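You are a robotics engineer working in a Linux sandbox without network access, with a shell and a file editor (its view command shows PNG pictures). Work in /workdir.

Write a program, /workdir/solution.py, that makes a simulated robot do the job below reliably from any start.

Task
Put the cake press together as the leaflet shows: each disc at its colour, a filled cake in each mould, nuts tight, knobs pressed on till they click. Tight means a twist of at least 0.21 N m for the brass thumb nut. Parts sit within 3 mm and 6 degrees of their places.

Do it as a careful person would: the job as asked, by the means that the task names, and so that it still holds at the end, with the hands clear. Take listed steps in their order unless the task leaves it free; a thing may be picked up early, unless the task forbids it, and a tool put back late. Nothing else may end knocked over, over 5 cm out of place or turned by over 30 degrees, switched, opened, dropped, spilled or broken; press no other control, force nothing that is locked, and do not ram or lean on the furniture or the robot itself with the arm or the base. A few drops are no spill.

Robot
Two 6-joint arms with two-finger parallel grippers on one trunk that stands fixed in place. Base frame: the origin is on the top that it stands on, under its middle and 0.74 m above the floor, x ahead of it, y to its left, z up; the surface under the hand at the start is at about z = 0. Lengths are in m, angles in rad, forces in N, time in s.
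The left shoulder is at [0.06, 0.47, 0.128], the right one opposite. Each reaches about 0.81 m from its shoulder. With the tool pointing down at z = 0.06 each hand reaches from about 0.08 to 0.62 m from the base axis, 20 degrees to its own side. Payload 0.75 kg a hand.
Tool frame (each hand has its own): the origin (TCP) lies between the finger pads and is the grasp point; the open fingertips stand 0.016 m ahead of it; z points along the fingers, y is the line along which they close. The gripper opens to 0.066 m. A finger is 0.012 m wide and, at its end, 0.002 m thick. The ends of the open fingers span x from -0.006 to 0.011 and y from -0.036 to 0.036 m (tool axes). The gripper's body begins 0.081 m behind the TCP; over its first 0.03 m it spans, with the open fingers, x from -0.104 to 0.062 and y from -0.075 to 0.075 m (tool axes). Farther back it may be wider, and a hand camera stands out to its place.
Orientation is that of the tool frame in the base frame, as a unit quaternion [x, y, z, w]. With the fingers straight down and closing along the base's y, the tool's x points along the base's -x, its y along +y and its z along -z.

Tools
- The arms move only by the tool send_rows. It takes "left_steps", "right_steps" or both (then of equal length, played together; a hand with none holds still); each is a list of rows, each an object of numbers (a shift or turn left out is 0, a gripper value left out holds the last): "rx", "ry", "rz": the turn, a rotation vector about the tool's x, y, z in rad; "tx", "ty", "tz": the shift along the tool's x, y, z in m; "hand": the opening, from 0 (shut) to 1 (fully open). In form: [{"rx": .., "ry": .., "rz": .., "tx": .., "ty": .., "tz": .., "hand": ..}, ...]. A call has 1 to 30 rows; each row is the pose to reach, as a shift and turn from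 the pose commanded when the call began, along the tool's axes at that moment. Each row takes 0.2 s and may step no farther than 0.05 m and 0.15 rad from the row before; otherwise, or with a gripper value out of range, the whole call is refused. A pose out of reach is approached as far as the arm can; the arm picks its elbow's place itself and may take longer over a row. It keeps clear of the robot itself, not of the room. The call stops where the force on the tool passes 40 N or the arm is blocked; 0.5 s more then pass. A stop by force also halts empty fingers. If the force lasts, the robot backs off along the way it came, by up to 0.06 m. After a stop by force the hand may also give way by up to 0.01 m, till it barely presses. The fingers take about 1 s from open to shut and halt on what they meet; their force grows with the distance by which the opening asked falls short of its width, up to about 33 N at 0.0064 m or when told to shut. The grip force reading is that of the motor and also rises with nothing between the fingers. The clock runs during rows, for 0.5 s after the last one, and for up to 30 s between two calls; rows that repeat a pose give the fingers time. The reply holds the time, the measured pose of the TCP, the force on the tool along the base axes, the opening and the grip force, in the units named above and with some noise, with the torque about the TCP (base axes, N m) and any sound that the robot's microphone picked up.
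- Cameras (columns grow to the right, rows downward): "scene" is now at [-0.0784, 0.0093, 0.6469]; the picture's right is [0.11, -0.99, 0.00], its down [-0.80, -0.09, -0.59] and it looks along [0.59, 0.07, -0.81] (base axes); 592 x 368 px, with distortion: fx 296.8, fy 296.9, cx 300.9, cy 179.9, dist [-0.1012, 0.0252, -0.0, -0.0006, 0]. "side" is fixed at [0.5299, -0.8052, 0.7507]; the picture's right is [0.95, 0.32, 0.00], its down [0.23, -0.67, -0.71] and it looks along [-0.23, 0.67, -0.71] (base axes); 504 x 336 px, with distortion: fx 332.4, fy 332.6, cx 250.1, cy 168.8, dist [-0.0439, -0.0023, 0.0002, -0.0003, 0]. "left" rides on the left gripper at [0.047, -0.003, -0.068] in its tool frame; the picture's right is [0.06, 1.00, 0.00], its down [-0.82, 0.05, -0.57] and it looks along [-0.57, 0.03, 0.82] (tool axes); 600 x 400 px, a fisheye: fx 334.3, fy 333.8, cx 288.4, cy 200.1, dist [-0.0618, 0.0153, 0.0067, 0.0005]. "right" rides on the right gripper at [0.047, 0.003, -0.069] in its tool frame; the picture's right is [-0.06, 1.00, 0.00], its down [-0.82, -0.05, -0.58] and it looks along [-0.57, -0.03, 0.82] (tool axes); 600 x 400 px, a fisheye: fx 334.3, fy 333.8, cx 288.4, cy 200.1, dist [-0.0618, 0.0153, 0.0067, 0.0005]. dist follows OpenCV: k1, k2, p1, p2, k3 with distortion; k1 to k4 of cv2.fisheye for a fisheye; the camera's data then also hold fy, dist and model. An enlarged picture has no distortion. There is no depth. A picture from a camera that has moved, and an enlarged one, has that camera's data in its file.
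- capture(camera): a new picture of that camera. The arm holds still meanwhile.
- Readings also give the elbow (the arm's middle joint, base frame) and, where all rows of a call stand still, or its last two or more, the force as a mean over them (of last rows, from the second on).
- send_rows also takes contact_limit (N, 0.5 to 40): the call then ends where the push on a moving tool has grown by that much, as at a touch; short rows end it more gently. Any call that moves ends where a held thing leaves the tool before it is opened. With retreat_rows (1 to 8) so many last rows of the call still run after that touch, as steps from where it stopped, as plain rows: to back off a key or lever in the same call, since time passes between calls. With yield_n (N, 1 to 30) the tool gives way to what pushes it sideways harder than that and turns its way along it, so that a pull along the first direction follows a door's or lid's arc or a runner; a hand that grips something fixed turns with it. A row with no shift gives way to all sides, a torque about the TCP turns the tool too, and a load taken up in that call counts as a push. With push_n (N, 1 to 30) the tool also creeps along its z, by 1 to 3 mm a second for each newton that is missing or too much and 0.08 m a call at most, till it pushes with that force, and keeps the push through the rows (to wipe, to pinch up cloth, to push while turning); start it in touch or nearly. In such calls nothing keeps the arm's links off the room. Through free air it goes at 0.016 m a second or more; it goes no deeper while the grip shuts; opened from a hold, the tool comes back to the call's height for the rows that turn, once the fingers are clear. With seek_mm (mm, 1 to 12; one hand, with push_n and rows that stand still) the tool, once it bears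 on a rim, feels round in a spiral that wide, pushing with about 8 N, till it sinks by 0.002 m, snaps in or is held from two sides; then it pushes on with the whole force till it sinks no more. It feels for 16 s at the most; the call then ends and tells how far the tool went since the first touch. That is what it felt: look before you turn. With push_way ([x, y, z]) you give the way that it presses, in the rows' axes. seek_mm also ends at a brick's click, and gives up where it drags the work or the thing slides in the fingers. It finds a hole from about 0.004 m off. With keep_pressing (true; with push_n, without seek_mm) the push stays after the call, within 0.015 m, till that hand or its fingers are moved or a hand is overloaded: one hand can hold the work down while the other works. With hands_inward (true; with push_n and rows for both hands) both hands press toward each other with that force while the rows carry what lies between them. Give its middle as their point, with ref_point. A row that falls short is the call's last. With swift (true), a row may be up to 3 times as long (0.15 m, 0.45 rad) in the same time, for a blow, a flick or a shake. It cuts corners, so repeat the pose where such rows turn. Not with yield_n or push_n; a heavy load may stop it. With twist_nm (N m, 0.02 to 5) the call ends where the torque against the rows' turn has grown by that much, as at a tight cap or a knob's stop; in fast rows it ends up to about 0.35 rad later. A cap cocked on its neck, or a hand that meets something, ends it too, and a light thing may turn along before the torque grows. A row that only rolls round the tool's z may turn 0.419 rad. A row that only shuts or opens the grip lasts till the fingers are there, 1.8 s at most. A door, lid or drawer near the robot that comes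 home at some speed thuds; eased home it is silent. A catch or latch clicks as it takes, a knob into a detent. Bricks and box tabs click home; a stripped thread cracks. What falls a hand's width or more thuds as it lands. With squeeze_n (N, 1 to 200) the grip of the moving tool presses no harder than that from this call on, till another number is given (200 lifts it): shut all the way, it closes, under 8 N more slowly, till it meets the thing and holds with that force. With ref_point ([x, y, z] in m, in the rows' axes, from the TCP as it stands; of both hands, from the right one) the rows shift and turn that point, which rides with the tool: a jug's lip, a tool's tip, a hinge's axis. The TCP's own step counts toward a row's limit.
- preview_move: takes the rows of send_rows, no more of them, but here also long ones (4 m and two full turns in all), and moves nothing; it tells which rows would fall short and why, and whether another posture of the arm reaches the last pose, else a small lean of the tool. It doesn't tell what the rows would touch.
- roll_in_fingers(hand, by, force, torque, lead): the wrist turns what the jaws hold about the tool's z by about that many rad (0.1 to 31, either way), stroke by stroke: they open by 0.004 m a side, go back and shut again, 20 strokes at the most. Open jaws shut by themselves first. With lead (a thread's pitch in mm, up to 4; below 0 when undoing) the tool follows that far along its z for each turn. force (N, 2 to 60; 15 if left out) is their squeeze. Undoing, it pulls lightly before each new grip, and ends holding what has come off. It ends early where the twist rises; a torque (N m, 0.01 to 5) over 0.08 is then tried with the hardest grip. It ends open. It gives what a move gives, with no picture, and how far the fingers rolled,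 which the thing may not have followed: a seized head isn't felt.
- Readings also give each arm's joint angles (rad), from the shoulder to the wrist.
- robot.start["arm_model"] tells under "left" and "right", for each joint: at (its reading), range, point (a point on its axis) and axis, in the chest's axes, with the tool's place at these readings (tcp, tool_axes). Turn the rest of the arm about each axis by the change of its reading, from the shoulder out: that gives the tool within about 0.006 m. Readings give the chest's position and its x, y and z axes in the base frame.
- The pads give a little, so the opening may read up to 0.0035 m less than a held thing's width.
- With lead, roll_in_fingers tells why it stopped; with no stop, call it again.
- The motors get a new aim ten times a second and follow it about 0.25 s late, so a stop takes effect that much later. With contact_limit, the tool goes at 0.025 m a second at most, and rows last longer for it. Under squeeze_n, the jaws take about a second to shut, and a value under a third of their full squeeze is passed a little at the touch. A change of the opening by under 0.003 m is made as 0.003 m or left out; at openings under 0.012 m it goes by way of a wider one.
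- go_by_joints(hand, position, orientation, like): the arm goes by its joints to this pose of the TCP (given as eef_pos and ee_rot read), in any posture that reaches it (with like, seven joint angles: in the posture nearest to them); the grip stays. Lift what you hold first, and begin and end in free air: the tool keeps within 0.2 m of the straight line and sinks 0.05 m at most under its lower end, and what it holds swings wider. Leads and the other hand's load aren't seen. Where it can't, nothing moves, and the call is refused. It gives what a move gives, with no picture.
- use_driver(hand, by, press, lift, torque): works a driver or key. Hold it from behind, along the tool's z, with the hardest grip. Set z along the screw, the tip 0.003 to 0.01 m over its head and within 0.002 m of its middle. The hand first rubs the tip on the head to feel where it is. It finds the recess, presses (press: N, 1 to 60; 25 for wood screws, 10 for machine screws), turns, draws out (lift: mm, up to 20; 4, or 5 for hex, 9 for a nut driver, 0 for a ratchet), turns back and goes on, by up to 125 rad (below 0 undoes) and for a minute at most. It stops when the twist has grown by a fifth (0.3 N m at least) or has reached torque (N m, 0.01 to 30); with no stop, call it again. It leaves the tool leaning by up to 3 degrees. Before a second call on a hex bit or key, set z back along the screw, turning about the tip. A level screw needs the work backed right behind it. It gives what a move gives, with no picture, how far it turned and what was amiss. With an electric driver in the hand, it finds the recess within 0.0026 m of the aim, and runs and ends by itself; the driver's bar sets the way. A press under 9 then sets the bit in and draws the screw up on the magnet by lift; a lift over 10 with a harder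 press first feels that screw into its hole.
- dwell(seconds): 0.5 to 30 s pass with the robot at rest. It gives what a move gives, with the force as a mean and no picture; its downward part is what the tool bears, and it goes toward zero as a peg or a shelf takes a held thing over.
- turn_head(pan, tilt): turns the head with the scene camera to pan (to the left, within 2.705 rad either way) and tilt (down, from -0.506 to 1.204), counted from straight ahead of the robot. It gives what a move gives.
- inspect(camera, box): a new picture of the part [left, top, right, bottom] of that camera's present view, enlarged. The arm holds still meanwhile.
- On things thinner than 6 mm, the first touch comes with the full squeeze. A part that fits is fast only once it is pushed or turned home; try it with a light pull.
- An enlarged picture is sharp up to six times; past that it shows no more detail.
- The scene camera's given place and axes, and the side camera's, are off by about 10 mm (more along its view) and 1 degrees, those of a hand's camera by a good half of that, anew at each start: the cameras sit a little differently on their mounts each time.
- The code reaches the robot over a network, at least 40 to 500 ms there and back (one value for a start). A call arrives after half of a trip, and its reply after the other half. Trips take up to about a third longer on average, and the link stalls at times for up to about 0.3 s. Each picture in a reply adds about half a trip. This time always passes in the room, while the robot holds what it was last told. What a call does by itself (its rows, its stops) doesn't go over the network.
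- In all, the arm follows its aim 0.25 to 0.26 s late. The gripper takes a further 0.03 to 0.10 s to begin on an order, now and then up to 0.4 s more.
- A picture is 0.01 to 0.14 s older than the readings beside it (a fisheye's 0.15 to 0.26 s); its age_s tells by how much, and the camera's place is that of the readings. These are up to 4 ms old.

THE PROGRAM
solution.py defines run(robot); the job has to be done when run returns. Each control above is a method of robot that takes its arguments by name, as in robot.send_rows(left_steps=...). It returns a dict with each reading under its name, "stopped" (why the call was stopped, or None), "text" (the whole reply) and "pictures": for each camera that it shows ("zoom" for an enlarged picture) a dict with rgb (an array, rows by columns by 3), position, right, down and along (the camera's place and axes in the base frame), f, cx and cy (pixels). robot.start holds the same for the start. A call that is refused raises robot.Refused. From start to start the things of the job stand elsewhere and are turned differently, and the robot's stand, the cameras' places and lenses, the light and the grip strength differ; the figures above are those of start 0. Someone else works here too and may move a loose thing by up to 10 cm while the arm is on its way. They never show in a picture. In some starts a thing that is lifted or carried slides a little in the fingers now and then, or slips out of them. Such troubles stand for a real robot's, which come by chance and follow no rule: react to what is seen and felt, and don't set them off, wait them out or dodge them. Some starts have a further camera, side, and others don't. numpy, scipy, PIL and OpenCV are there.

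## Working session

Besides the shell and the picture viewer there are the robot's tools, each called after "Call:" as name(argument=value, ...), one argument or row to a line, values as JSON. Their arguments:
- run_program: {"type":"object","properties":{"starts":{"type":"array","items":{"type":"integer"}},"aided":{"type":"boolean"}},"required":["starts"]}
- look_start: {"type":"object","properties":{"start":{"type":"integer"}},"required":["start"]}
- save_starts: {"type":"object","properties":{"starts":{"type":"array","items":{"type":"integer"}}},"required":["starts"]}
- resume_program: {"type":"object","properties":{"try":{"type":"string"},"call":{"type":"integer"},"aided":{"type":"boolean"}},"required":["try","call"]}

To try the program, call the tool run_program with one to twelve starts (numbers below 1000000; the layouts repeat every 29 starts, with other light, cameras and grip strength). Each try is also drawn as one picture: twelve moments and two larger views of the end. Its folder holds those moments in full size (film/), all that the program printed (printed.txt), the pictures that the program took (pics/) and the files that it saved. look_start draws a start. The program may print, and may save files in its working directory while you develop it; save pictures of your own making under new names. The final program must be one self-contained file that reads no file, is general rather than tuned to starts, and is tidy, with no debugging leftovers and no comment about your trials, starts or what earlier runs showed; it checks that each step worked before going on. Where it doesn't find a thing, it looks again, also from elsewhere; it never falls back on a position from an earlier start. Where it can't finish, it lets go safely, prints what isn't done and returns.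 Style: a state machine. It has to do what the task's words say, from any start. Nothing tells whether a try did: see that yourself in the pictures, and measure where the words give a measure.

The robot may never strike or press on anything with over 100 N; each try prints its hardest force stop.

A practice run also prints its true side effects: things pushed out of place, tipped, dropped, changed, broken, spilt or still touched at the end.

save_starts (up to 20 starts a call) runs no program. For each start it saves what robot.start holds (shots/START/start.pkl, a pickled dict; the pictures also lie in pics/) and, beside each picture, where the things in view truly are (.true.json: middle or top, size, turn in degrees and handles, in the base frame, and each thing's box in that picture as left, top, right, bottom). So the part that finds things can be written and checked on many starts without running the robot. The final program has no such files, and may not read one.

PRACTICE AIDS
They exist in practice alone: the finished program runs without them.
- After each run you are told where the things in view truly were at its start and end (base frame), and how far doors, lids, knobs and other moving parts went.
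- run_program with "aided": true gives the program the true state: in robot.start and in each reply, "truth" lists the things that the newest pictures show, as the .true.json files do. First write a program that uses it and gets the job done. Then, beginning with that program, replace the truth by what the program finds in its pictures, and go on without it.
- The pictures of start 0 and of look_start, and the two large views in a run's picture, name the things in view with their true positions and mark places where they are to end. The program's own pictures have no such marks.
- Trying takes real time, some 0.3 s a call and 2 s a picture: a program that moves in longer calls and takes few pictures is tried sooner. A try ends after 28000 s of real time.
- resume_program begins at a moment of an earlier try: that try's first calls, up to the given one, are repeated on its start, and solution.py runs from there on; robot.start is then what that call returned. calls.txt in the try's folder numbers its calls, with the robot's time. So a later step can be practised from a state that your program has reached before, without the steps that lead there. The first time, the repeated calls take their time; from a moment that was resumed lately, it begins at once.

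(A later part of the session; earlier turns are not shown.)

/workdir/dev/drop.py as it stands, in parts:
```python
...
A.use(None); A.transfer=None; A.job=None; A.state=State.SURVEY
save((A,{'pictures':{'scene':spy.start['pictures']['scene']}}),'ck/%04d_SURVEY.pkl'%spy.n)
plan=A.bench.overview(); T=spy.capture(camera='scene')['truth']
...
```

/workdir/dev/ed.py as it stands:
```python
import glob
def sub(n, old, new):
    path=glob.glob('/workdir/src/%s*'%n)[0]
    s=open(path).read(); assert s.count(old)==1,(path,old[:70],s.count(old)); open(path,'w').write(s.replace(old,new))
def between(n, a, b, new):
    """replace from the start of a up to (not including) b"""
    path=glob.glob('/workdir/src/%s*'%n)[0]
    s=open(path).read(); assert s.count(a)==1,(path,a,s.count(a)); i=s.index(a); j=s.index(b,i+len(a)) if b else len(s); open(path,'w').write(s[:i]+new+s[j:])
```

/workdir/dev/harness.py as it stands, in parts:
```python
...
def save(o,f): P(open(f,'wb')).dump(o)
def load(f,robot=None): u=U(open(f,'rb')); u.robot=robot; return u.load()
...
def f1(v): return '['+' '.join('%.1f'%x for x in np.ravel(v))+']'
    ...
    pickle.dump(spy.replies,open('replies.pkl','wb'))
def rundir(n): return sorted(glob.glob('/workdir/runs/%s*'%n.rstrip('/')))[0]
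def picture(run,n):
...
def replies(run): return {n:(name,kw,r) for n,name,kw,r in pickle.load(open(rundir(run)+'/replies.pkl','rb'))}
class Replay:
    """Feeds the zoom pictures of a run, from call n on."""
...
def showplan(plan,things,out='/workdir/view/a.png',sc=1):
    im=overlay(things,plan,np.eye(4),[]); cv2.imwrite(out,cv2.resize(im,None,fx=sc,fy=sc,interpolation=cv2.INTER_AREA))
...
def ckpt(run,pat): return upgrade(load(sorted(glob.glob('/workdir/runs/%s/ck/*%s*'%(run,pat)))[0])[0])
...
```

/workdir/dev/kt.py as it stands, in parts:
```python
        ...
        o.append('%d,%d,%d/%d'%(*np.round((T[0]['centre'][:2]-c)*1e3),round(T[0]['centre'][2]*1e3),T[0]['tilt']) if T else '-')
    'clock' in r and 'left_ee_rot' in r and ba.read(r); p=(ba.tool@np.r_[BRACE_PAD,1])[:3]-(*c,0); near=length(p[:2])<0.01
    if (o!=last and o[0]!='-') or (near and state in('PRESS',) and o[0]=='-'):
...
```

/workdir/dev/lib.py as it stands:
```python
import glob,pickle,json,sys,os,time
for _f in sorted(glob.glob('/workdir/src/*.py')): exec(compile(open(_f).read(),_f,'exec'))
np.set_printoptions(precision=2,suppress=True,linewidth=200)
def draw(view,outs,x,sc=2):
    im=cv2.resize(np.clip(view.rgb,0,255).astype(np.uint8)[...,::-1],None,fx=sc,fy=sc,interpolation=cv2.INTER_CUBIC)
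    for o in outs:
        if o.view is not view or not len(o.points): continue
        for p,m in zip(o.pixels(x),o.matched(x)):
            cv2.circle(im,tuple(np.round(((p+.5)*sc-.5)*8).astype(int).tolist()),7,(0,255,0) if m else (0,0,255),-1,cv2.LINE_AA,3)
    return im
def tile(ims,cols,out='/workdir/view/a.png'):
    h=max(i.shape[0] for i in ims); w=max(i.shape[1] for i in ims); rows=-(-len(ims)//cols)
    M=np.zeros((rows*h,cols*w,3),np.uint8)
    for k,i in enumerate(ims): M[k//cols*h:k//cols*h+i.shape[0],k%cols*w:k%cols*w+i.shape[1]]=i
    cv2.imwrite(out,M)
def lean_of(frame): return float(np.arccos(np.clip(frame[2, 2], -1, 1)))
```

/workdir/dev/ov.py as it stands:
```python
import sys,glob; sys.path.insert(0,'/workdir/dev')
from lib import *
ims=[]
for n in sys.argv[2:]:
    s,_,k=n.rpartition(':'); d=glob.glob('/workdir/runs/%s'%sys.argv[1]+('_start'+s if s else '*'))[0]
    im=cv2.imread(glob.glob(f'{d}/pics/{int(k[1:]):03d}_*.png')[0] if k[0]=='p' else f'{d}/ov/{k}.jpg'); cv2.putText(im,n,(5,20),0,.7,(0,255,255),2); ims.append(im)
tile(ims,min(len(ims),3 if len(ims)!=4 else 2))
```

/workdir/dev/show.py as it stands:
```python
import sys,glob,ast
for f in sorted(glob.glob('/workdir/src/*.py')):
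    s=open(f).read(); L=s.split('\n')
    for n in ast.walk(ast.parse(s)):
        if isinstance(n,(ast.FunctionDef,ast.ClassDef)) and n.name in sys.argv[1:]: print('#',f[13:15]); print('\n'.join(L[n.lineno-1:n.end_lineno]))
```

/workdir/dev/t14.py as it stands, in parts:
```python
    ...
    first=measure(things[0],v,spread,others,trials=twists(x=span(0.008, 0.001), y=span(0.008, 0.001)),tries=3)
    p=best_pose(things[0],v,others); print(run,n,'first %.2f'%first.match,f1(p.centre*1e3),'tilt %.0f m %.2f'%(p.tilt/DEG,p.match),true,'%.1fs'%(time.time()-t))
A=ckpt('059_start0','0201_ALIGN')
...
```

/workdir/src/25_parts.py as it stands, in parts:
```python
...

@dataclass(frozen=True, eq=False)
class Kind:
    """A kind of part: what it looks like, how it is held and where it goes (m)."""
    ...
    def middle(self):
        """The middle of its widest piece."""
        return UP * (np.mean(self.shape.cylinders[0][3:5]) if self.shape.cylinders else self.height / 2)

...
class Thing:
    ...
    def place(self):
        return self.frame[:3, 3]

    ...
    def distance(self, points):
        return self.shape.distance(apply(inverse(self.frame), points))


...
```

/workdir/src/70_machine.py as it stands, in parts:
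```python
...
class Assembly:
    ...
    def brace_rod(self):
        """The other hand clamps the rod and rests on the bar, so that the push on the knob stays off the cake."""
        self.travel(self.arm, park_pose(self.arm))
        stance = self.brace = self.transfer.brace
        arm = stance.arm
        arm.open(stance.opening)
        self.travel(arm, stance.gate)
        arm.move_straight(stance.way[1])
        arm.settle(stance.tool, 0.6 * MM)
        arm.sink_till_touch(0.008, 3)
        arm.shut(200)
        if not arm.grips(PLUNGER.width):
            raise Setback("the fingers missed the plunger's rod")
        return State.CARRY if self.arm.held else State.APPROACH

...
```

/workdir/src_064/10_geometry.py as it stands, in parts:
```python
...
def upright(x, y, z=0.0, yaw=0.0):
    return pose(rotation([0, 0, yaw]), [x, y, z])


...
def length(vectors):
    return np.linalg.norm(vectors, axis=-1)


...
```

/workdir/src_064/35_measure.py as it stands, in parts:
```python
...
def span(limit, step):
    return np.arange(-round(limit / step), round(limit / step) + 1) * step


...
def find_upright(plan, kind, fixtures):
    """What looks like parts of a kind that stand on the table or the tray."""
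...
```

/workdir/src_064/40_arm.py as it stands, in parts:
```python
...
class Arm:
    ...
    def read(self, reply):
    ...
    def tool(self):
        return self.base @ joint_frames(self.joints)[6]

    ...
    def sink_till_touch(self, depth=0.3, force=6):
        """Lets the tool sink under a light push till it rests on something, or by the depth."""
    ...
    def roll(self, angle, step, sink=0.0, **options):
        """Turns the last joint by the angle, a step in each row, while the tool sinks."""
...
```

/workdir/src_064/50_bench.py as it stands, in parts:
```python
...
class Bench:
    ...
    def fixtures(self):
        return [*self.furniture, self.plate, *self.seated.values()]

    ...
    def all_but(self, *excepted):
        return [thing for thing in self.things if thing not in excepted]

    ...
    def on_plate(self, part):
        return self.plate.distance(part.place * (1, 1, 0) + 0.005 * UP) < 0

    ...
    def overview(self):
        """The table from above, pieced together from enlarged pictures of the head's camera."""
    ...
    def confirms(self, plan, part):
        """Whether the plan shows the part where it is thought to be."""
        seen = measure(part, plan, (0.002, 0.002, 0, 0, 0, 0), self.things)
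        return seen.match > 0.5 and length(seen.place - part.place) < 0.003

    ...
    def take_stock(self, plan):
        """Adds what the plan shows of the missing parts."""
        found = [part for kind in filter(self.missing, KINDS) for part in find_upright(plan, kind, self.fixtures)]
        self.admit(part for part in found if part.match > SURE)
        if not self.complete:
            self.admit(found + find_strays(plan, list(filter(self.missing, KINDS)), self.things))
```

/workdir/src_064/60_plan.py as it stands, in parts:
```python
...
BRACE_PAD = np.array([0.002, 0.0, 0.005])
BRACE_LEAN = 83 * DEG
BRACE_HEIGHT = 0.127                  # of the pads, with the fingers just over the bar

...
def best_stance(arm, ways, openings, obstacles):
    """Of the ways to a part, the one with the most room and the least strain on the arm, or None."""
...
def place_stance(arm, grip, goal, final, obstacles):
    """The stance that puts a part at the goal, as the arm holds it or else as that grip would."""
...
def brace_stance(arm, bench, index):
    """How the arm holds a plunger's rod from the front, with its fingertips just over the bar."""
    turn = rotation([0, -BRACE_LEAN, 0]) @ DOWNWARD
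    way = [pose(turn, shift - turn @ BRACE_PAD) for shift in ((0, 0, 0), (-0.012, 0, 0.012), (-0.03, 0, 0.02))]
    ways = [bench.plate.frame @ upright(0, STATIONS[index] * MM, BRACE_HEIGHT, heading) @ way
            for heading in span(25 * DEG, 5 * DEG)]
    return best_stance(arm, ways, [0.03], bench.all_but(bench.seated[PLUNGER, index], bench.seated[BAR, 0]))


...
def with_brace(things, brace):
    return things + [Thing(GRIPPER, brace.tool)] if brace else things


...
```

```bash
cd /workdir/dev; cat > kt2.py <<'E'
"""kt2.py RUN: per knob job, roll of the brace (mrad, + = foot goes to tool +y) and drift of the cake in brace axes"""
from harness import *
rows=[]
for d in sorted(sum([glob.glob('/workdir/runs/%s*'%a) for a in sys.argv[1:]],[])):
    run=d.split('/')[-1]; R=replies(run); cks=sorted(glob.glob(d+'/ck/*')); num=lambda f:int(os.path.basename(f)[:4])
    for f in cks:
        if 'BRACE' not in f: continue
        B=load(f)[0]; n0=num(f); ba=B.transfer.brace.arm; T=B.transfer.brace.tool; i=B.job[1]
        px=round(B.bench.plate.place[0]/.05)*.05; py=round((B.bench.plate.place[1]-.015)/.05)*.05+.015; c=np.array([px,py+STATIONS[i]*MM])
        nxt=lambda s:min([num(g) for g in cks if num(g)>n0 and s in g],default=None)
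        n1,n2=nxt('CARRY'),nxt('PRESS'); n3=min(num(g) for g in cks if num(g)>n2 and 'RELEASE' in g)
        ey=T[:2,1]/length(T[:2,1]); ez=T[:2,2]/length(T[:2,2])
        def cake(n,step):
            for k in range(n,n+step*40,step):
                t=[t for t in R[k][2].get('truth') or [] if 'cake' in t['name'] and length(t['centre'][:2]-c)<0.02]
                if t: return (t[0]['centre'][:2]-c)*1e3
            return np.full(2,np.nan)
        def state(n):
            while 'left_ee_rot' not in R[n][2]: n-=1
            ba.read(R[n][2]); t=ba.tool; return np.r_[t[2,1]*1e3,(t[2,2]-T[2,2])*1e3]
        a,b,e=cake(n0,-1),cake(n2,-1),cake(n3,-1); s=[state(n) for n in(n1-1,n1,n2,n3-1,n3)]
        rows.append([ba.side,px,np.arctan2(ez[1],ez[0])/DEG,*[x[0] for x in s],*[x[1] for x in s],(b-a)@ey,(b-a)@ez,(e-b)@ey,(e-b)@ez,ey@(0,1)])
rows=np.array(rows); np.save('/tmp/kt2.npy',rows)
for side in(1,-1):
  for px in(.25,.3):
    r=rows[(rows[:,0]==side)&(abs(rows[:,1]-px)<.01)]
    if len(r): print('side',side,px,'n',len(r),'heading',f1(r[:,2].mean()),'roll',f1(r[:,3:8].mean(0)),'sd',f1(r[:,3:8].std(0)),'pitch',f1(r[:,8:13].mean(0)),'drift y,z pre | press',np.round(np.nanmean(r[:,13:17],0),2),'sd',np.round(np.nanstd(r[:,13:17],0),2),r[0,-1].round(1))
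ok=np.isfinite(rows).all(1); r=rows[ok]
print('corr roll(n2) vs pre y',np.corrcoef(r[:,5],r[:,13])[0,1],np.polyfit(r[:,5],r[:,13],1),'| roll(n3) vs total y',np.corrcoef(r[:,6],r[:,13]+r[:,15])[0,1],np.polyfit(r[:,6],r[:,13]+r[:,15],1))
print('corr pitch vs total z',np.corrcoef(r[:,11]-r[:,9],r[:,14]+r[:,16])[0,1])
E
python kt2.py 065
```

```text
side 1 0.25 n 5 heading [-25.0] roll [18.8 17.5 20.6 33.6 29.6] sd [3.2 3.8 1.7 3.1 1.9] pitch [-4.5 -0.7 2.2 0.9 1.7] drift y,z pre | press [0.62 0.37 0.8  0.29] sd [0.6  0.34 0.52 0.46] 0.9
side 1 0.3 n 11 heading [0.0] roll [5.8 6.1 6.5 2.1 4.1] sd [7.9 6.9 7.3 12.7 10.1] pitch [-2.2 1.1 4.2 3.7 4.3] drift y,z pre | press [ 0.19  0.06 -0.04  0.18] sd [0.41 0.24 0.09 0.38] 1.0
side -1 0.25 n 7 heading [20.7] roll [-15.0 -20.8 -21.7 -30.5 -27.1] sd [4.8 4.1 3.3 7.4 5.8] pitch [-2.6 0.1 1.9 0.9 1.6] drift y,z pre | press [-0.37  0.15 -0.29  0.34] sd [0.59 0.25 0.45 0.41] 0.9
side -1 0.3 n 10 heading [-5.5] roll [-0.4 -0.4 -1.3 3.0 0.9] sd [9.5 10.1 10.1 13.4 11.6] pitch [2.4 3.9 5.6 4.1 5.1] drift y,z pre | press [-0.1  -0.03  0.32  0.14] sd [0.29 0.08 0.65 0.39] 1.0
corr roll(n2) vs pre y 0.6268331961680469 [0.02 0.04] | roll(n3) vs total y 0.7242374931723529 [0.03 0.19]
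corr pitch vs total z 0.06792469829223509
```

```bash
cd /workdir/dev; cat > bl.py <<'E'
from harness import *
import lib
for d in sorted(glob.glob('/workdir/runs/065*')):
    o=[]
    for f in sorted(glob.glob(d+'/ck/*BRACE*')):
        B=load(f)[0]; T=B.transfer; arm=T.pick.arm; other=T.brace.arm; i=B.job[1]; x=[]
        for lean,h in((83,.127),(78.5,.1255)):
            lib.BRACE_LEAN=lean*DEG; lib.BRACE_HEIGHT=h
            b=brace_stance(other,B.bench,i); s=b and place_stance(arm,T.grip,T.goal,True,with_brace(B.bench.things,b))
            x.append('%s/%s'%(b and '%.1f(%.0f)'%(b.cost,np.arctan2(*b.tool[1::-1,2])/DEG),s and '%.1f'%s.cost))
        o.append(other.hand[0]+' '+'>'.join(x))
    print(d[-3:],' | '.join(o))
E
python bl.py
```

```text
157 r 25.8(25)/0.2>17.0(25)/0.2 | r 15.6(20)/1.1>14.2(20)/1.1 | l 23.2(-25)/0.2>16.1(-25)/0.2
158 
159 r 15.4(15)/0.1>14.0(15)/0.2 | r 15.3(-5)/0.0>14.0(-5)/0.1 | l 15.3(10)/0.9>14.0(10)/1.0
160 r 15.3(-10)/0.0>14.0(-10)/0.1 | l 15.3(10)/0.1>14.0(10)/0.2 | l 15.4(-10)/0.1>14.0(-10)/0.2
161 r 15.6(20)/1.2>14.2(15)/1.2 | l 25.8(-25)/0.2>17.0(-25)/0.2 | l 16.4(-25)/0.2>14.0(-25)/0.2
162 r 15.3(-10)/0.1>14.0(-10)/0.1 | l 15.3(15)/0.2>14.0(15)/0.2 | l 15.4(-10)/0.9>14.0(-10)/1.0
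163 r 16.1(25)/0.2>14.2(25)/0.3 | r 15.5(10)/1.4>14.0(-25)/8.3 | l 25.9(-25)/0.2>17.1(-25)/0.2
164 r 15.3(-10)/0.0>14.0(-10)/0.1 | l 15.3(10)/0.5>14.0(10)/0.5 | l 15.4(-10)/0.1>14.0(-10)/0.2
165 r 15.4(15)/0.1>14.0(15)/0.2 | r 15.3(-5)/0.1>14.0(-5)/0.1 | r 15.3(-25)/2.6>14.0(-25)/None
166 r 15.4(-10)/1.8>14.0(-10)/4.3 | l 15.3(0)/0.1>14.0(0)/0.1 | l 15.4(-20)/0.1>14.1(-25)/0.2
167 r 15.3(-10)/0.1>14.0(-10)/0.1 | l 15.3(15)/0.6>14.0(15)/0.6 | l 15.4(-10)/0.1>14.0(-10)/0.2
168 r 25.9(25)/0.2>17.1(25)/0.2 | r 15.6(20)/0.3>14.2(20)/0.3 | l 23.2(-25)/0.2>16.1(-25)/0.2
```

```bash
cd /workdir; cat src/50_bench.py; cd dev; python show.py best_pose find_strays best_slant set_on without_relief best_rest
```

```text
# ---------------------------------------------------------------------------
# What stands where on the table
# ---------------------------------------------------------------------------

class Bench:
    """The plate, the fixtures and the parts, as last seen."""

    def __init__(self, robot):
        self.robot = robot
        self.stand = Thing(STAND, np.eye(4))
        self.plate = None
        self.marks = []
        self.furniture = [self.stand, Thing(MAST, MAST_POSE), Thing(WALL, np.eye(4))]
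        self.loose = []
        self.seated = {}
        self.ghosts = []   # what looked like parts, but was not there at a closer look
        self.head_error = np.eye(4)
        self.first_levels = None   # the first overview, to tell what has changed since

    @property
    def fixtures(self):
        return [*self.furniture, self.plate, *self.seated.values()]

    @property
    def things(self):
        return self.fixtures + self.loose

    @property
    def complete(self):
        return not any(self.missing(kind) for kind in KINDS)

    def all_but(self, *excepted):
        return [thing for thing in self.things if thing not in excepted]

    def seat_of(self, kind, index):
        return self.plate.frame @ upright(0, kind.places[index] * MM, kind.seat)

    def strays(self, part, index):
        """How far the foot and the top of a part stand beside the axis of its seat."""
        return apply(part.frame, [0 * UP, part.kind.height * UP])[:, :2] - self.seat_of(part.kind, index)[:2, 3]

    def on_plate(self, part):
        return self.plate.distance(part.place * (1, 1, 0) + 0.005 * UP) < 0

    def missing(self, kind):
        """How many parts of a kind are neither in place nor known to lie on the table."""
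        return len(kind.places) - sum(thing.kind is kind for thing in self.things)

    def enlarged(self, box):
        view = View(self.robot.inspect(camera="scene", box=[int(edge) for edge in box])["pictures"]["zoom"])
        view.camera = self.head_error @ view.given
        return view

    def overview(self):
        """The table from above, pieced together from enlarged pictures of the head's camera."""
        size = View(self.robot.start["pictures"]["scene"]).size
        corners = [np.array(corner) * size * 0.317 for corner in itertools.product(range(3), repeat=2)]
        tiles = [self.enlarged([*corner, *(corner + 0.365 * size)]) for corner in corners]
        if self.plate is None:
            self.find_plate(from_above(tiles))
            for tile in tiles:
                tile.camera = self.head_error @ tile.given
        plan = from_above(tiles)
        levels = np.log(plan.rgb * plan.gain + 0.05)
        if self.first_levels is None:
            self.first_levels = levels
        plan.changed = unexplained(plan, length(levels - self.first_levels) > 0.6, self.seated.values())
        return plan

    def find_plate(self, plan):
        """Finds the plate and, by it and the feet of the arms, how the head's camera truly sits."""
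        shifts = span(0.045, 0.003)
        trials = twists(x=shifts, y=shifts, z=span(0.024, 0.008), rz=span(3 * DEG, DEG))
        motion, match, _ = register([self.stand], plan, upright(0.06, 0), (0.03, 0.03, 0.02, 0, 0, 0.03),
                                    trials=trials, blur=3)
        camera = inverse(motion) @ plan.camera

        bluish = (plan.rgb * plan.gain) @ (-1, 0, 1) > 0
        cover = cv2.blur(np.float32(bluish & ~plan.blocked), (320, 100))
        row, column = np.unravel_index(cover.argmax(), cover.shape)
        x, y, _ = plan.on_level([column, row], 0.016)[0]
        shifts = span(0.03, 0.003)
        trials = twists(x=shifts, y=shifts, rz=span(20 * DEG, DEG))
        plate = measure(Thing(PLATE, upright(x + 0.007, y)), plan, (0.03, 0.03, 0.02, 0.03, 0.03, 0.3),
                        trials=trials, blur=3, tries=3)
        if min(match, plate.match) < 0.3:
            raise Setback("the base plate was not found")

        x, y, _ = apply(inverse(motion), plate.place)
        placings = ((self.stand.moved(motion), lambda twist: inverse(nudged(camera, twist[:6]))),
                    (plate, lambda twist: inverse(nudged(camera, twist[:6]))
                     @ upright(x + twist[6], y + twist[7], 0, twist[8])))
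        outlines, pixels = [], []
        for thing, placing in placings:
            edges = visible_edges(thing, plan, ())
            pixels.append(plan.project(edges[:, :3]))
            outlines.append(Outline(plan, apply(inverse(thing.frame), edges[:, :3]),
                                    edges[:, 3:] @ thing.frame[:3, :3], placing))
        spread = np.array([0.03] * 8 + [1.0])
        twist = least_squares(lambda twist: np.concatenate(
            [(outline.pixels(twist) - seen).ravel() for outline, seen in zip(outlines, pixels)]
            + [twist / spread]), np.zeros(9)).x
        twist, _ = fit(outlines, twist, spread, (5, 4, 3, 3, 2, 2, 1.5))
        self.head_error = nudged(camera, twist[:6]) @ inverse(plan.camera)
        self.plate = Thing(PLATE, upright(x + twist[6], y + twist[7], 0, twist[8]))

    def read_marks(self, plan):
        patches = [[(MARK_X, y + aside, 16) for aside in range(-12, 13, 4)] for y in STATIONS]
        self.marks = [colour_at(plan, apply(self.plate.frame, np.array(patch) * MM)) for patch in patches]

    def find_leaflet(self, plan):
        """The leaflet is the largest pale patch behind the plate; its lower edge is on the table."""
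        colours = plan.rgb * plan.gain
        pale = (colours[..., 2] > 0.78 * colours[..., 1]) & (colours[..., 1] > 0.5)
        pale = cv2.morphologyEx(np.uint8(pale), cv2.MORPH_CLOSE, np.ones((5, 5)))
        xs, ys = np.arange(self.plate.place[0] + 0.08, TABLE[1, 0], MM), np.arange(*TABLE[:, 1], MM)
        grid = np.dstack([*np.meshgrid(xs, ys, indexing="ij"), np.zeros((len(xs), len(ys)))])
        cover = cv2.blur(sample(np.float32(pale), plan.project(grid)), (420, 1))
        rows = np.nonzero(cover.max(1) > 0.9)[0]
        if len(rows):
            middle = ys[cover[rows[0]:rows[0] + 10].sum(0).argmax()]
            frame = pose(rotation([0, LEAFLET_LEAN, 0]), [xs[rows[0]], middle, 0])
            self.furniture.append(Thing(LEAFLET, frame))

    def find_tray(self):
        """The tray lies under the row of cakes."""
        cakes = np.array([part.place[:2] for part in self.loose if part.kind is CAKE])
        if len(cakes) == len(CAKE.places):
            way = np.linalg.svd(cakes - cakes.mean(0))[2][0]
            self.furniture.append(Thing(TRAY, upright(*cakes.mean(0), 0, np.arctan2(way[1], way[0]))))

    def confirms(self, plan, part):
        """Whether the plan shows the part where it is thought to be."""
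        seen = measure(part, plan, (0.002, 0.002, 0, 0, 0, 0), self.things)
        return seen.match > 0.5 and length(seen.place - part.place) < 0.003

    def admit(self, found):
        """Adds found parts that are missing and that stand apart from all else, the best matches first."""
        for part in sorted(found, key=lambda part: -part.match):
            free = all(thing.distance(part.centre) > 0.008 for thing in self.things if thing.shape is not TRAY)
            haunted = any(ghost.kind is part.kind and length(ghost.centre - part.centre) < 0.02
                          and part.match < SURE for ghost in self.ghosts)
            if free and not haunted and self.missing(part.kind):
                self.loose.append(part)

    def take_stock(self, plan):
        """Adds what the plan shows of the missing parts."""
        found = [part for kind in filter(self.missing, KINDS) for part in find_upright(plan, kind, self.fixtures)]
        self.admit(part for part in found if part.match > SURE)
        if not self.complete:
            self.admit(found + find_strays(plan, list(filter(self.missing, KINDS)), self.things))
# 30
    def without_relief(self):
        """The view without thin bright lines, such as the ridges of a pattern."""
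        view, brush = copy(self), cv2.getStructuringElement(cv2.MORPH_ELLIPSE, (9, 9))
        view.rgb, view._directions = cv2.morphologyEx(self.rgb, cv2.MORPH_OPEN, brush), {}
        return view
# 35
def best_rest(part, view, others):
    """The part in that of its resting poses on a flat floor near its place which the view bears out best."""
    x, y, _ = part.centre
    shifts, sights = span(0.012, 0.002), []
    for frame in part.kind.resting_poses((x, y, floor_at(x, y, others)), 20):
        guess = replace(part, frame=frame)
        trials = twists(x=shifts, y=shifts, rz=span(7 * DEG * guess.on_side, 7 * DEG))
        motion, match, _ = register([guess], view, upright(x, y), (0.01, 0.01, 0, 0, 0, 0.3 * guess.on_side),
                                    others, trials, blur=2.5, tries=1 if guess.on_side else 3)
        sights.append(replace(guess.moved(motion), match=match))
    return best_of(sights)
# 35
def set_on(part, eye, things):
    """The part, moved along the line of sight till it touches the table or one of the things."""
    sight = part.centre - eye
    shifts = np.arange(-0.03, 0.06, MM)[:, None] * sight / sight[2]
    sunk = np.maximum(-gaps_under(part, shifts, things), 0)
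    return replace(part, frame=shifted(part.frame, shifts[(shifts[:, 2] + 10 * sunk).argmin()]))
# 35
def best_slant(part, view, others):
    """The part at whatever slant the view bears out best, as when it leans on one of the others."""
    kind, centre, eye = part.kind, part.centre, view.camera[:3, 3]
    shifts = twists(x=span(0.014, 0.002), y=span(0.014, 0.002))[:, :3] @ view.camera[:3, :3].T
    offsets = view.project(centre + shifts) - view.project(centre)
    blur, guesses = max(2, round(length(offsets[1] - offsets[0]) / 2)), []
    for index, height in enumerate(np.linspace(1, -1, 400)):
        turn = rotation(GOLDEN_ANGLE * index * UP) @ rotation([np.arccos(height), 0, 0])
        guess = replace(part, frame=pose(turn, centre - turn @ kind.middle))
        if view.close_to(centre):
            guess = set_on(guess, eye, others)
        edges = visible_edges(guess, view, ())
        outline = Outline(view, edges[:, :3], edges[:, 3:], inverse).thinned(100)
        if len(edges):
            pixels, normals = outline.drawn(view.camera)
            scores = view.agreement(pixels + offsets[:, None], normals, blur).mean(1)
            guesses.append(replace(guess, frame=shifted(guess.frame, shifts[scores.argmax()]), match=scores.max()))
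    sights = []
    for guess in sorted(guesses, key=lambda guess: -guess.match)[:12]:
        motion, match, _ = register([guess], view, pose(guess.frame[:3, :3], guess.centre),
                                    (0.006, 0.006, 0.006, 0.15, 0.15, 0), others, blur=blur)
        seen = replace(guess.moved(motion), match=match)
        if not view.close_to(centre):
            seen = set_on(seen, eye, others)
        elif abs(gaps_under(seen, 0 * UP, others)[0]) > 0.004:
            seen.match = 0
        sights.append(seen)
    return best_of(sights)
# 35
def best_pose(part, view, others):
    """The part as the view shows it: at rest on a flat floor, unless it clearly leans on something near it."""
    plain = view.without_relief() if part.kind is DISC and view.close_to(part.centre) else view
    resting = sharpened(best_rest(part, plain, others), view)
    near = [other for other in others if other.distance(part.centre) < max(part.kind.height, part.kind.width)]
    if resting.match > 0.8 or not near:
        return resting
    leaning = sharpened(best_slant(part, plain, near), view)
    return leaning if leaning.match > max(resting.match + 0.12, 0.6) else resting
# 35
def find_strays(plan, kinds, things):
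    """What looks like parts of these kinds, however they lie, where the known things don't explain the plan."""
    parts = [best_pose(Thing(kind.shape, pose(place=spot - kind.middle), kind), plan, things)
             for spot in strange_spots(plan, things) for kind in kinds]
    return [part for part in parts if recognised(part, plan)]
```

```bash
cd /workdir/dev; python - <<'E'
from ed import *
sub('60','''BRACE_LEAN = 83 * DEG
BRACE_HEIGHT = 0.127                  # of the pads, with the fingers just over the bar''','''BRACE_LEAN = 78.5 * DEG               # the lower edges of the fingers lie flat on the bar
BRACE_HEIGHT = 0.1255                 # of the pads, with the fingers just over the bar''')
between('60','''    ways = [bench.plate.frame @ upright(0, STATIONS[index] * MM, BRACE_HEIGHT, heading) @ way''','''@dataclass
class Transfer''','''    obstacles = bench.all_but(bench.seated[PLUNGER, index], bench.seated[BAR, 0])
    rods = [bench.plate.frame @ upright(0, STATIONS[index] * MM, BRACE_HEIGHT, heading)
            for heading in span(25 * DEG, 5 * DEG)]
    stances = filter(None, (best_stance(arm, [rod @ way], [0.03], obstacles) for rod in rods))
    return min(stances, key=lambda stance: stance.cost + abs(stance.tool[1, 2]), default=None)


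''')
sub('70','''        """The other hand clamps the rod and rests on the bar, so that the push on the knob stays off the cake."""''','''        """The other hand rests on the bar and clamps the rod upright, so that the knob's push stays off the cake."""''')
sub('70','''        arm.sink_till_touch(0.008, 3)
''','''        arm.sink_till_touch(0.008, 3)
        arm.roll(arm.tool[2, 1] / arm.tool[2, 0], 0.1)
''')
E
sed -i 's/((83,.127),(78.5,.1255))/((78.5,.1255),)/' bl.py; python bl.py; grep -v '^    ov[789]' ../runs/065_start158/log.txt | sed -n '/#146/,$p' | cut -c1-150 | tail -32; python show.py floor_at strange_spots recognised gaps_under find_upright sharpened unexplained
```

```text
157 r 17.0(25)/0.2 | r 14.2(20)/1.1 | l 16.1(-25)/0.2
158 
159 r 14.0(15)/0.2 | r 14.0(0)/0.1 | l 14.1(0)/1.0
160 r 14.0(-0)/0.1 | l 14.0(-0)/0.2 | l 14.0(-10)/0.2
161 r 14.2(15)/1.2 | l 17.0(-25)/0.2 | l 14.0(-25)/0.2
162 r 14.0(0)/0.1 | l 14.0(0)/0.3 | l 14.0(-10)/1.0
163 r 14.2(25)/0.3 | r 14.1(10)/2.7 | l 17.1(-25)/0.2
164 r 14.0(0)/0.1 | l 14.0(0)/0.5 | l 14.0(-10)/0.2
165 r 14.0(15)/0.2 | r 14.0(-0)/0.1 | r 14.1(-0)/9.7
166 r 14.1(0)/3.2 | l 14.0(0)/0.1 | l 14.1(-20)/0.2
167 r 14.0(-0)/0.1 | l 14.0(-0)/0.7 | l 14.0(-10)/0.2
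168 r 17.1(25)/0.2 | r 14.2(20)/0.3 | l 16.1(-25)/0.2
  SURVEY #169 t=367 cpu=7.2 
  CALIBRATE #181 t=367 cpu=0.0 
  SEARCH #181 t=471 cpu=36.2 
CHOOSE #210 t=471 cpu=38.7 disc 2 left to [40.0 -160.0] from [158.7 11.2 25.6] lean 51 cost 19.7
!! Setback in APPROACH: the disc is not where it was
  APPROACH #210 t=521 cpu=2.3 
  RECOVER #217 t=526 cpu=0.0 
  SURVEY #219 t=537 cpu=7.1 
  CALIBRATE #231 t=537 cpu=0.0 
  SEARCH #231 t=702 cpu=62.2 
CHOOSE #278 t=702 cpu=37.9 disc 2 right to [290.0 -520.0] from [172.2 48.4 25.6] lean 50 cost 18.4
!! Setback in APPROACH: the disc is not where it was
  APPROACH #278 t=744 cpu=1.9 
  RECOVER #283 t=748 cpu=0.0 
  SURVEY #285 t=760 cpu=7.4 
  CALIBRATE #297 t=760 cpu=0.0 
  SEARCH #297 t=926 cpu=63.1 
!! Setback in CHOOSE: no disc can be taken
CHOOSE #344 t=926 cpu=0.0 
  RECOVER #344 t=934 cpu=0.0 
  SURVEY #346 t=946 cpu=6.7 
  CALIBRATE #358 t=946 cpu=0.0 
  SEARCH #358 t=1117 cpu=71.5 
!! Setback in CHOOSE: no disc can be taken
CHOOSE #405 t=1117 cpu=0.0 
  RECOVER #405 t=1128 cpu=0.0 
  SURVEY #407 t=1139 cpu=7.7 
  CALIBRATE #419 t=1139 cpu=0.0 
  SEARCH #419 t=1296 cpu=54.5 
CHOOSE #466 t=1296 cpu=0.8 disc 2 right final from [155.3 35.4 19.6] lean 12 cost 3.3
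    ov100 find_part disc m=0.33 [0.5 -3.4 -0.0 -0.0 0.0 0.0]
  APPROACH #466 t=1311 cpu=0.8 
# 35
def sharpened(part, view):
    """The measured part with what only a view from close by tells: a nut's lobes, and which side of a disc is up."""
    close = view.close_to(part.centre)
    if close and part.kind is NUT:
        return best_of([part, nut_by_lobes(part, view, (0.0005, 0.0005, 0.0005, 0, 0), part.frame[:3, :3])])
    if part.kind is DISC and not part.on_side and part.fallen == (not close or shows_pattern(part, view)):
        return replace(part, frame=part.frame @ pose(rotation([np.pi, 0, 0]), DISC.height * UP))
    return part
# 35
def floor_at(x, y, things):
    """The height of the flat surface on which a part would rest at a spot."""
    return max((z for z in (TRAY_FLOOR, BAR.height, DISC.seat) for thing in things
                if thing.distance([x, y, z - MM]) < 0), default=0)
# 35
def gaps_under(part, shifts, things):
    """How far the part stays from the table and the things after each of the shifts."""
    points = part_balls(part)[:, :3] + np.reshape(shifts, (-1, 1, 3))
    return np.min([points[..., 2], *(thing.distance(points) for thing in things)], (0, 2))
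# 35
def unexplained(plan, mask, things):
    """What of a mask lies on the table and is not covered by one of the things."""
    rows, columns = np.nonzero(mask & ~plan.blocked)
    points = plan.on_level(np.c_[columns, rows], 0)
    free = on_table(points + (0.02, 0, 0), 0.04)
    for thing in things:
        back = inverse(thing.frame)
        free[free] = ~thing.shape.hides(apply(back, plan.camera[:3, 3]), apply(back, points[free]), 0.004)
    mask = np.zeros_like(mask)
    mask[rows[free], columns[free]] = True
    return mask
# 35
def strange_spots(plan, things, count=8):
    """Where the plan shows something on the table that is neither bare wood nor one of the things."""
    not_wood = unit(plan.rgb * plan.gain + 0.02) @ unit(WOOD + 0.02) < np.cos(0.09)
    cover = np.float32(unexplained(plan, not_wood, things) | not_wood & plan.changed)
    cover = cv2.GaussianBlur(cover, (0, 0), 10) - cv2.GaussianBlur(cover, (0, 0), 30)
    rows, columns = np.nonzero((cover == cv2.dilate(cover, np.ones((21, 21)))) & (cover > 0.2))
    best = np.argsort(-cover[rows, columns])[:count]
    return plan.on_level(np.c_[columns[best], rows[best]], 0.018)
# 35
def recognised(part, plan):
    """Whether the part's outline and colour are good enough for its kind. Notes its colour."""
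    part.colour = colour_of(part, plan)
    shades = (1, 0.6) if part.on_side else (1,)
    return part.match > 0.45 and any(colour_suits(part.kind, part.colour / shade) for shade in shades)
# 35
def find_upright(plan, kind, fixtures):
    """What looks like parts of a kind that stand on the table or the tray."""
    radius, height = kind.ring
    floor = TRAY_FLOOR * (kind is CAKE and all(thing.shape is not TRAY for thing in fixtures))
    trials = twists(x=span(0.008, 0.002), y=span(0.008, 0.002))
    if kind is BAR:
        trials = twists(rz=span(np.pi / 2, 0.5 * DEG))
    found = []
    for x, y, _ in ring_centres(plan, radius, floor + height, 200):
        part = Thing(kind.shape, upright(x, y, floor or floor_at(x, y, fixtures)), kind)
        known = any(other.match > SURE and other.distance(part.place + 0.006 * UP) < 0 for other in found)
        if not known and on_table(part.place) and colour_suits(kind, colour_of(part, plan)):
            part = measure(part, plan, (0.01, 0.01, 0, 0, 0, 3 * (kind is BAR)), fixtures, trials=trials, tries=3)
            if recognised(part, plan):
                found.append(part)
    return found
```

```bash
cd /workdir/dev; python - <<'E'
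from harness import *
R=replies('065_start158')
for n in (166,167,168,169,185,215,470):
    print(n,[(t['centre'].tolist() if hasattr(t['centre'],'tolist') else t['centre'],t['tilt']) for t in R[n][2].get('truth') or [] if 'green' in t['name']])
E
python ov.py 065_start158 74 87 100 99; python show.py colour_suits colour_of on_table
```

```text
166 [([0.069, 0.068, 0.056], 0)]
167 [([0.155, 0.032, 0.019], 0)]
168 [([0.155, 0.032, 0.019], 0)]
169 [([0.155, 0.032, 0.019], 0)]
185 [([0.155, 0.032, 0.019], 0)]
215 [([0.155, 0.032, 0.019], 0)]
470 [([0.155, 0.032, 0.019], 0)]
# 35
def colour_of(part, view):
    radius, height = (0.018, 0.012) if part.kind is BAR else part.kind.ring
    if part.fallen:
        height = part.kind.middle[2]
    return colour_at(view, apply(part.frame, Shape().circle(0.65 * radius / MM, height / MM).points))
# 35
def colour_suits(kind, colour):
    """Whether a part of this kind can have that colour."""
    bright = colour.max()
    glints = bright > 0.95
    return {DISC: bright > 0.25 and colour.min() < 0.7 * bright and hue_gap(colour, WOOD) > 0.15,
            MOULD: 0.1 < bright < 0.75 and hue_gap(colour, WOOD) < 0.25,
            CAKE: bright > 0.5 and hue_gap(colour, PASTRY) < 0.08,
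            PLUNGER: bright > 0.65 and hue_gap(colour, (1, 0.95, 0.86)) < 0.1,
            BAR: bright > 0.35 and hue_gap(colour, (1, 0.96, 0.9)) < 0.12,
            NUT: bright > 0.25 and hue_gap(colour, (0.8, 0.67, 0.27)) < 0.2 + 0.1 * glints
            and (glints or hue_gap(colour, WOOD) > 0.08),
            KNOB: bright < 0.45 and hue_gap(colour, (1, 0.95, 0.88)) < 0.15}[kind]
# 35
def on_table(places, margin=0.0):
    places = np.asarray(places)[..., :2]
    return ((TABLE[0] + margin < places) & (places < TABLE[1] - margin)).all(-1)
```

View /workdir/view/a.png

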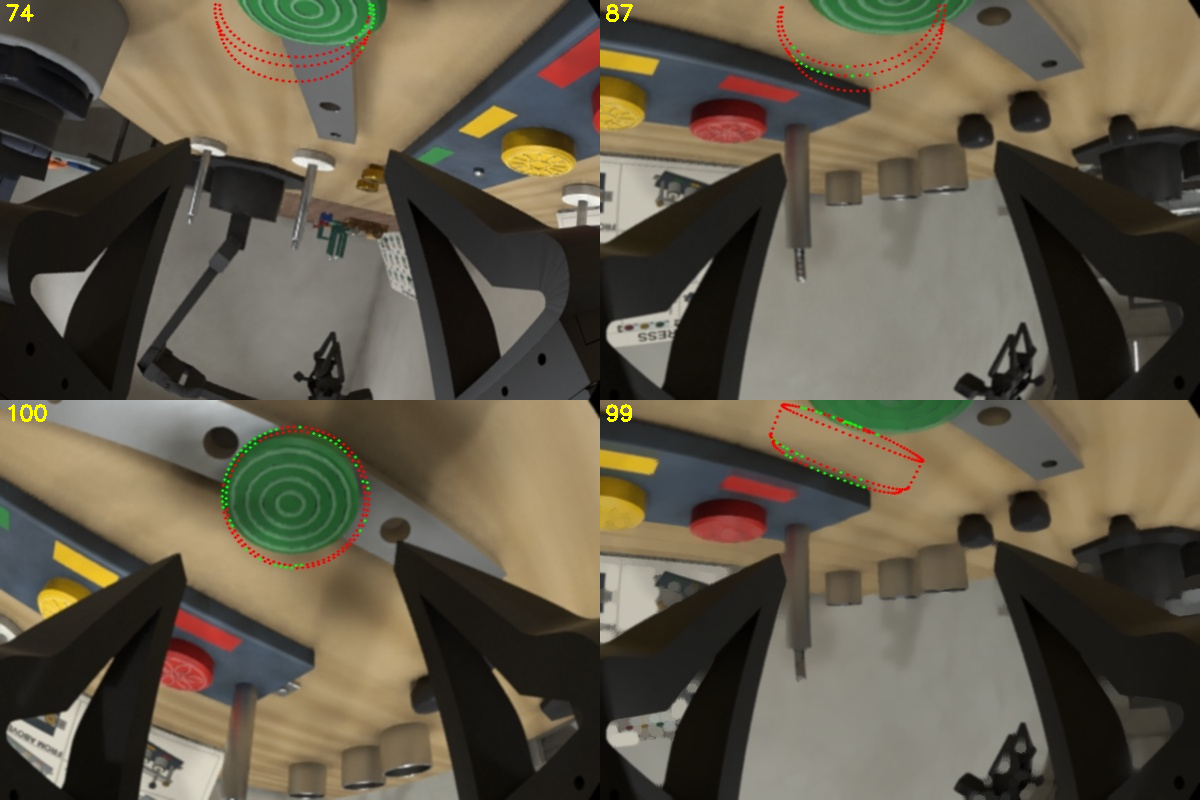

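```bash
cd /workdir/dev; python - <<'E'
from ed import *
sub('50','''            free = all(thing.distance(part.centre) > 0.008 for thing in self.things if thing.shape is not TRAY)
''','''            room = min(0.008, 0.7 * part.kind.middle[2])
            free = all(thing.distance(part.centre) > room for thing in self.things if thing.shape is not TRAY)
''')
sub('50','''        found = [part for kind in filter(self.missing, KINDS) for part in find_upright(plan, kind, self.fixtures)]
''','''        floors = self.fixtures + [part for part in self.loose if part.kind is BAR]
        found = [part for kind in filter(self.missing, KINDS) for part in find_upright(plan, kind, floors)]
''')
sub('35','''def find_upright(plan, kind, fixtures):
    """What looks like parts of a kind that stand on the table or the tray."""''','''def find_upright(plan, kind, fixtures):
    """What looks like parts of a kind that stand on the table or on one of the fixtures."""''')
E
cat > sv.py <<'E'
"""sv.py RUN CALL: redo the survey of that checkpoint offline"""
from harness import *
run,n=sys.argv[1],int(sys.argv[2]); A=ckpt(run,'%04d_SURVEY'%n); b=A.bench; R=replies(run)
first=min(k for k in R if k>n and R[k][0]=='inspect'); b.robot=Replay(run,first-1); before=list(b.loose)
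plan=b.overview(); b.loose=[p for p in b.loose if (p.match and b.on_plate(p)) or b.confirms(plan,p)]; kept=list(b.loose); b.take_stock(plan)
print('lost',[(p.kind.name,f1(p.centre*1e3)) for p in before if p not in kept])
for p in b.loose:
    if p not in kept: print('new',p.kind.name,f1(p.centre*1e3),'tilt %.0f m %.2f'%(p.tilt/DEG,p.match),[(t['centre'],t['tilt']) for t in R[first][2].get('truth',[]) if p.kind.name in t['name']])
print('complete',b.complete); showplan(plan,b.loose,sc=.7)
E
python sv.py 065_start158 169; python sum.py 065_start163 | cut -c1-230 | grep -A1 -B1 '!!'
```

```text
lost []
new disc [154.2 32.0 18.4] tilt 0 m 0.81 [([0.299, 0.047, 0.023], 0), ([0.3, -0.035, 0.023], 0), ([0.155, 0.032, 0.019], 0)]
complete True
#551 plunger 2 l RELAY l21 c30.7: ov225:part0.20 ov226:best0.43 ov227:best0.24 ov228:best0.26 ov229:best0.39 ov230:best0.31 ov231:best0.32 ov232:best0.44 ov233:best0.33 ov234:best0.16 ov235:best0.32 ov236:best0.41 ov237:best0.31
   !! APPROACH: the plunger is not where it was SURVEY#561
#572 plunger 2 l RELAY l30 c33.3: ov238:part0.23 ov239:best0.15 ov240:best0.28 ov241:best0.21 ov242:best0.20 ov243:best0.19 ov244:best0.23 ov245:best0.15 ov246:best0.36 ov247:best0.29 ov248:best0.24 ov249:best0.27 ov250:best0.18
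   !! APPROACH: the plunger is not where it was SURVEY#579
#591 plunger 2 l RELAY l39 c34.0: ov251:part0.09 ov252:best0.19 ov253:best0.23 ov254:best0.29 ov255:best0.26 ov256:best0.20 ov257:best0.28 ov258:best0.27 ov259:best0.24 ov260:best0.21 ov261:best0.19 ov262:best0.19 ov263:best0.27
   !! APPROACH: the plunger is not where it was SURVEY#598
#610 plunger 2 l RELAY l21 c33.3: ov264:part0.17 ov265:best0.29 ov266:best0.25 ov267:best0.27 ov268:best0.28 ov269:best0.26 ov270:best0.32 ov271:best0.21 ov272:best0.21 ov273:best0.20 ov274:best0.27 ov275:best0.26 ov276:best0.23
   !! APPROACH: the plunger is not where it was SURVEY#617
#629 plunger 2 r l0 c0.1: w=10.7 ENTER#653 t=1293 [0.5 0.9 -2.6] tilt 0.4 TRUE [0.6 -0.0 0.0] tilt 0
--
      #833 send_rows: heard: thud / stopped in row 13 (right hand): the held thing left the tool; the commanded pose is now the measured one
   !! CARRY: the right arm was stopped: stopped in row 13 (right hand): the held thing left the tool;  SURVEY#835
#847 nut 1 r l0 c2.0: w=28.7 t=1683 [-0.5 0.1 6.8] tilt 0.2 SCREW#875 TIGHTEN#922 t=1805 [-0.2 0.8 0.8] tilt 0.0
```

```bash
cd /workdir/dev; grep -E '^CHOOSE.*plunger|SEARCH' ../runs/065_start163/log.txt | cut -c1-130; python - <<'E'
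from harness import *
A=ckpt('065_start163','0012_CAL')
print([(p.kind.name,f1(p.centre*1e3),round(p.match,2)) for p in A.bench.loose if p.kind is PLUNGER])
A=ckpt('065_start163','0629_APP')
print([(p.kind.name,f1(p.centre*1e3),round(p.match,2)) for p in A.bench.ghosts+[A.transfer.part]])
E
python sv.py 065_start163 561; python - <<'E'
import cv2
im=cv2.imread('/workdir/view/a.png'); print(im.shape)
E
```

```text
  SEARCH #67 t=155 cpu=0.0 
CHOOSE #456 t=850 cpu=1.4 plunger 0 right final from [385.7 -119.1 -0.0] lean 10 cost 2.9
CHOOSE #492 t=904 cpu=1.1 plunger 1 right final from [348.6 -270.3 -0.0] lean 0 cost 0.0
CHOOSE #551 t=995 cpu=40.1 plunger 2 left to [284.8 403.0] from [632.1 290.0 27.3] lean 21 cost 30.7
  SEARCH #572 t=1060 cpu=0.0 
CHOOSE #572 t=1060 cpu=42.7 plunger 2 left to [284.8 403.0] from [640.4 292.1 27.3] lean 30 cost 33.3
  SEARCH #591 t=1121 cpu=0.0 
CHOOSE #591 t=1121 cpu=44.4 plunger 2 left to [284.8 403.0] from [642.6 289.1 27.3] lean 39 cost 34.0
  SEARCH #610 t=1180 cpu=0.0 
CHOOSE #610 t=1180 cpu=32.6 plunger 2 left to [284.8 403.0] from [621.6 283.7 27.3] lean 21 cost 33.3
  SEARCH #629 t=1240 cpu=0.0 
CHOOSE #629 t=1240 cpu=0.5 plunger 2 right final from [99.8 -338.5 -0.0] lean 0 cost 0.1
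  SEARCH #847 t=1633 cpu=0.0 
[('plunger', '[385.7 -119.1 6.1]', np.float64(0.8)), ('plunger', '[348.6 -270.3 6.1]', np.float64(0.78)), ('plunger', '[633.5 284.2 26.0]', np.float64(0.73))]
[('plunger', '[633.5 284.2 26.0]', np.float64(0.73)), ('plunger', '[641.8 286.3 26.0]', np.float64(0.72)), ('plunger', '[643.9 283.3 26.0]', np.float64(0.75)), ('plunger', '[622.8 277.9 26.0]', np.float64(0.81)), ('plunger', '[99.8 -338.5 6.1]', np.float64(0.71))]
lost []
new plunger [641.8 286.3 26.0] tilt 102 m 0.72 [([0.1, -0.339, 0.057], 0), ([0.25, 0.046, 0.113], 0), ([0.25, -0.035, 0.113], 0)]
complete True
(626, 952, 3)
```

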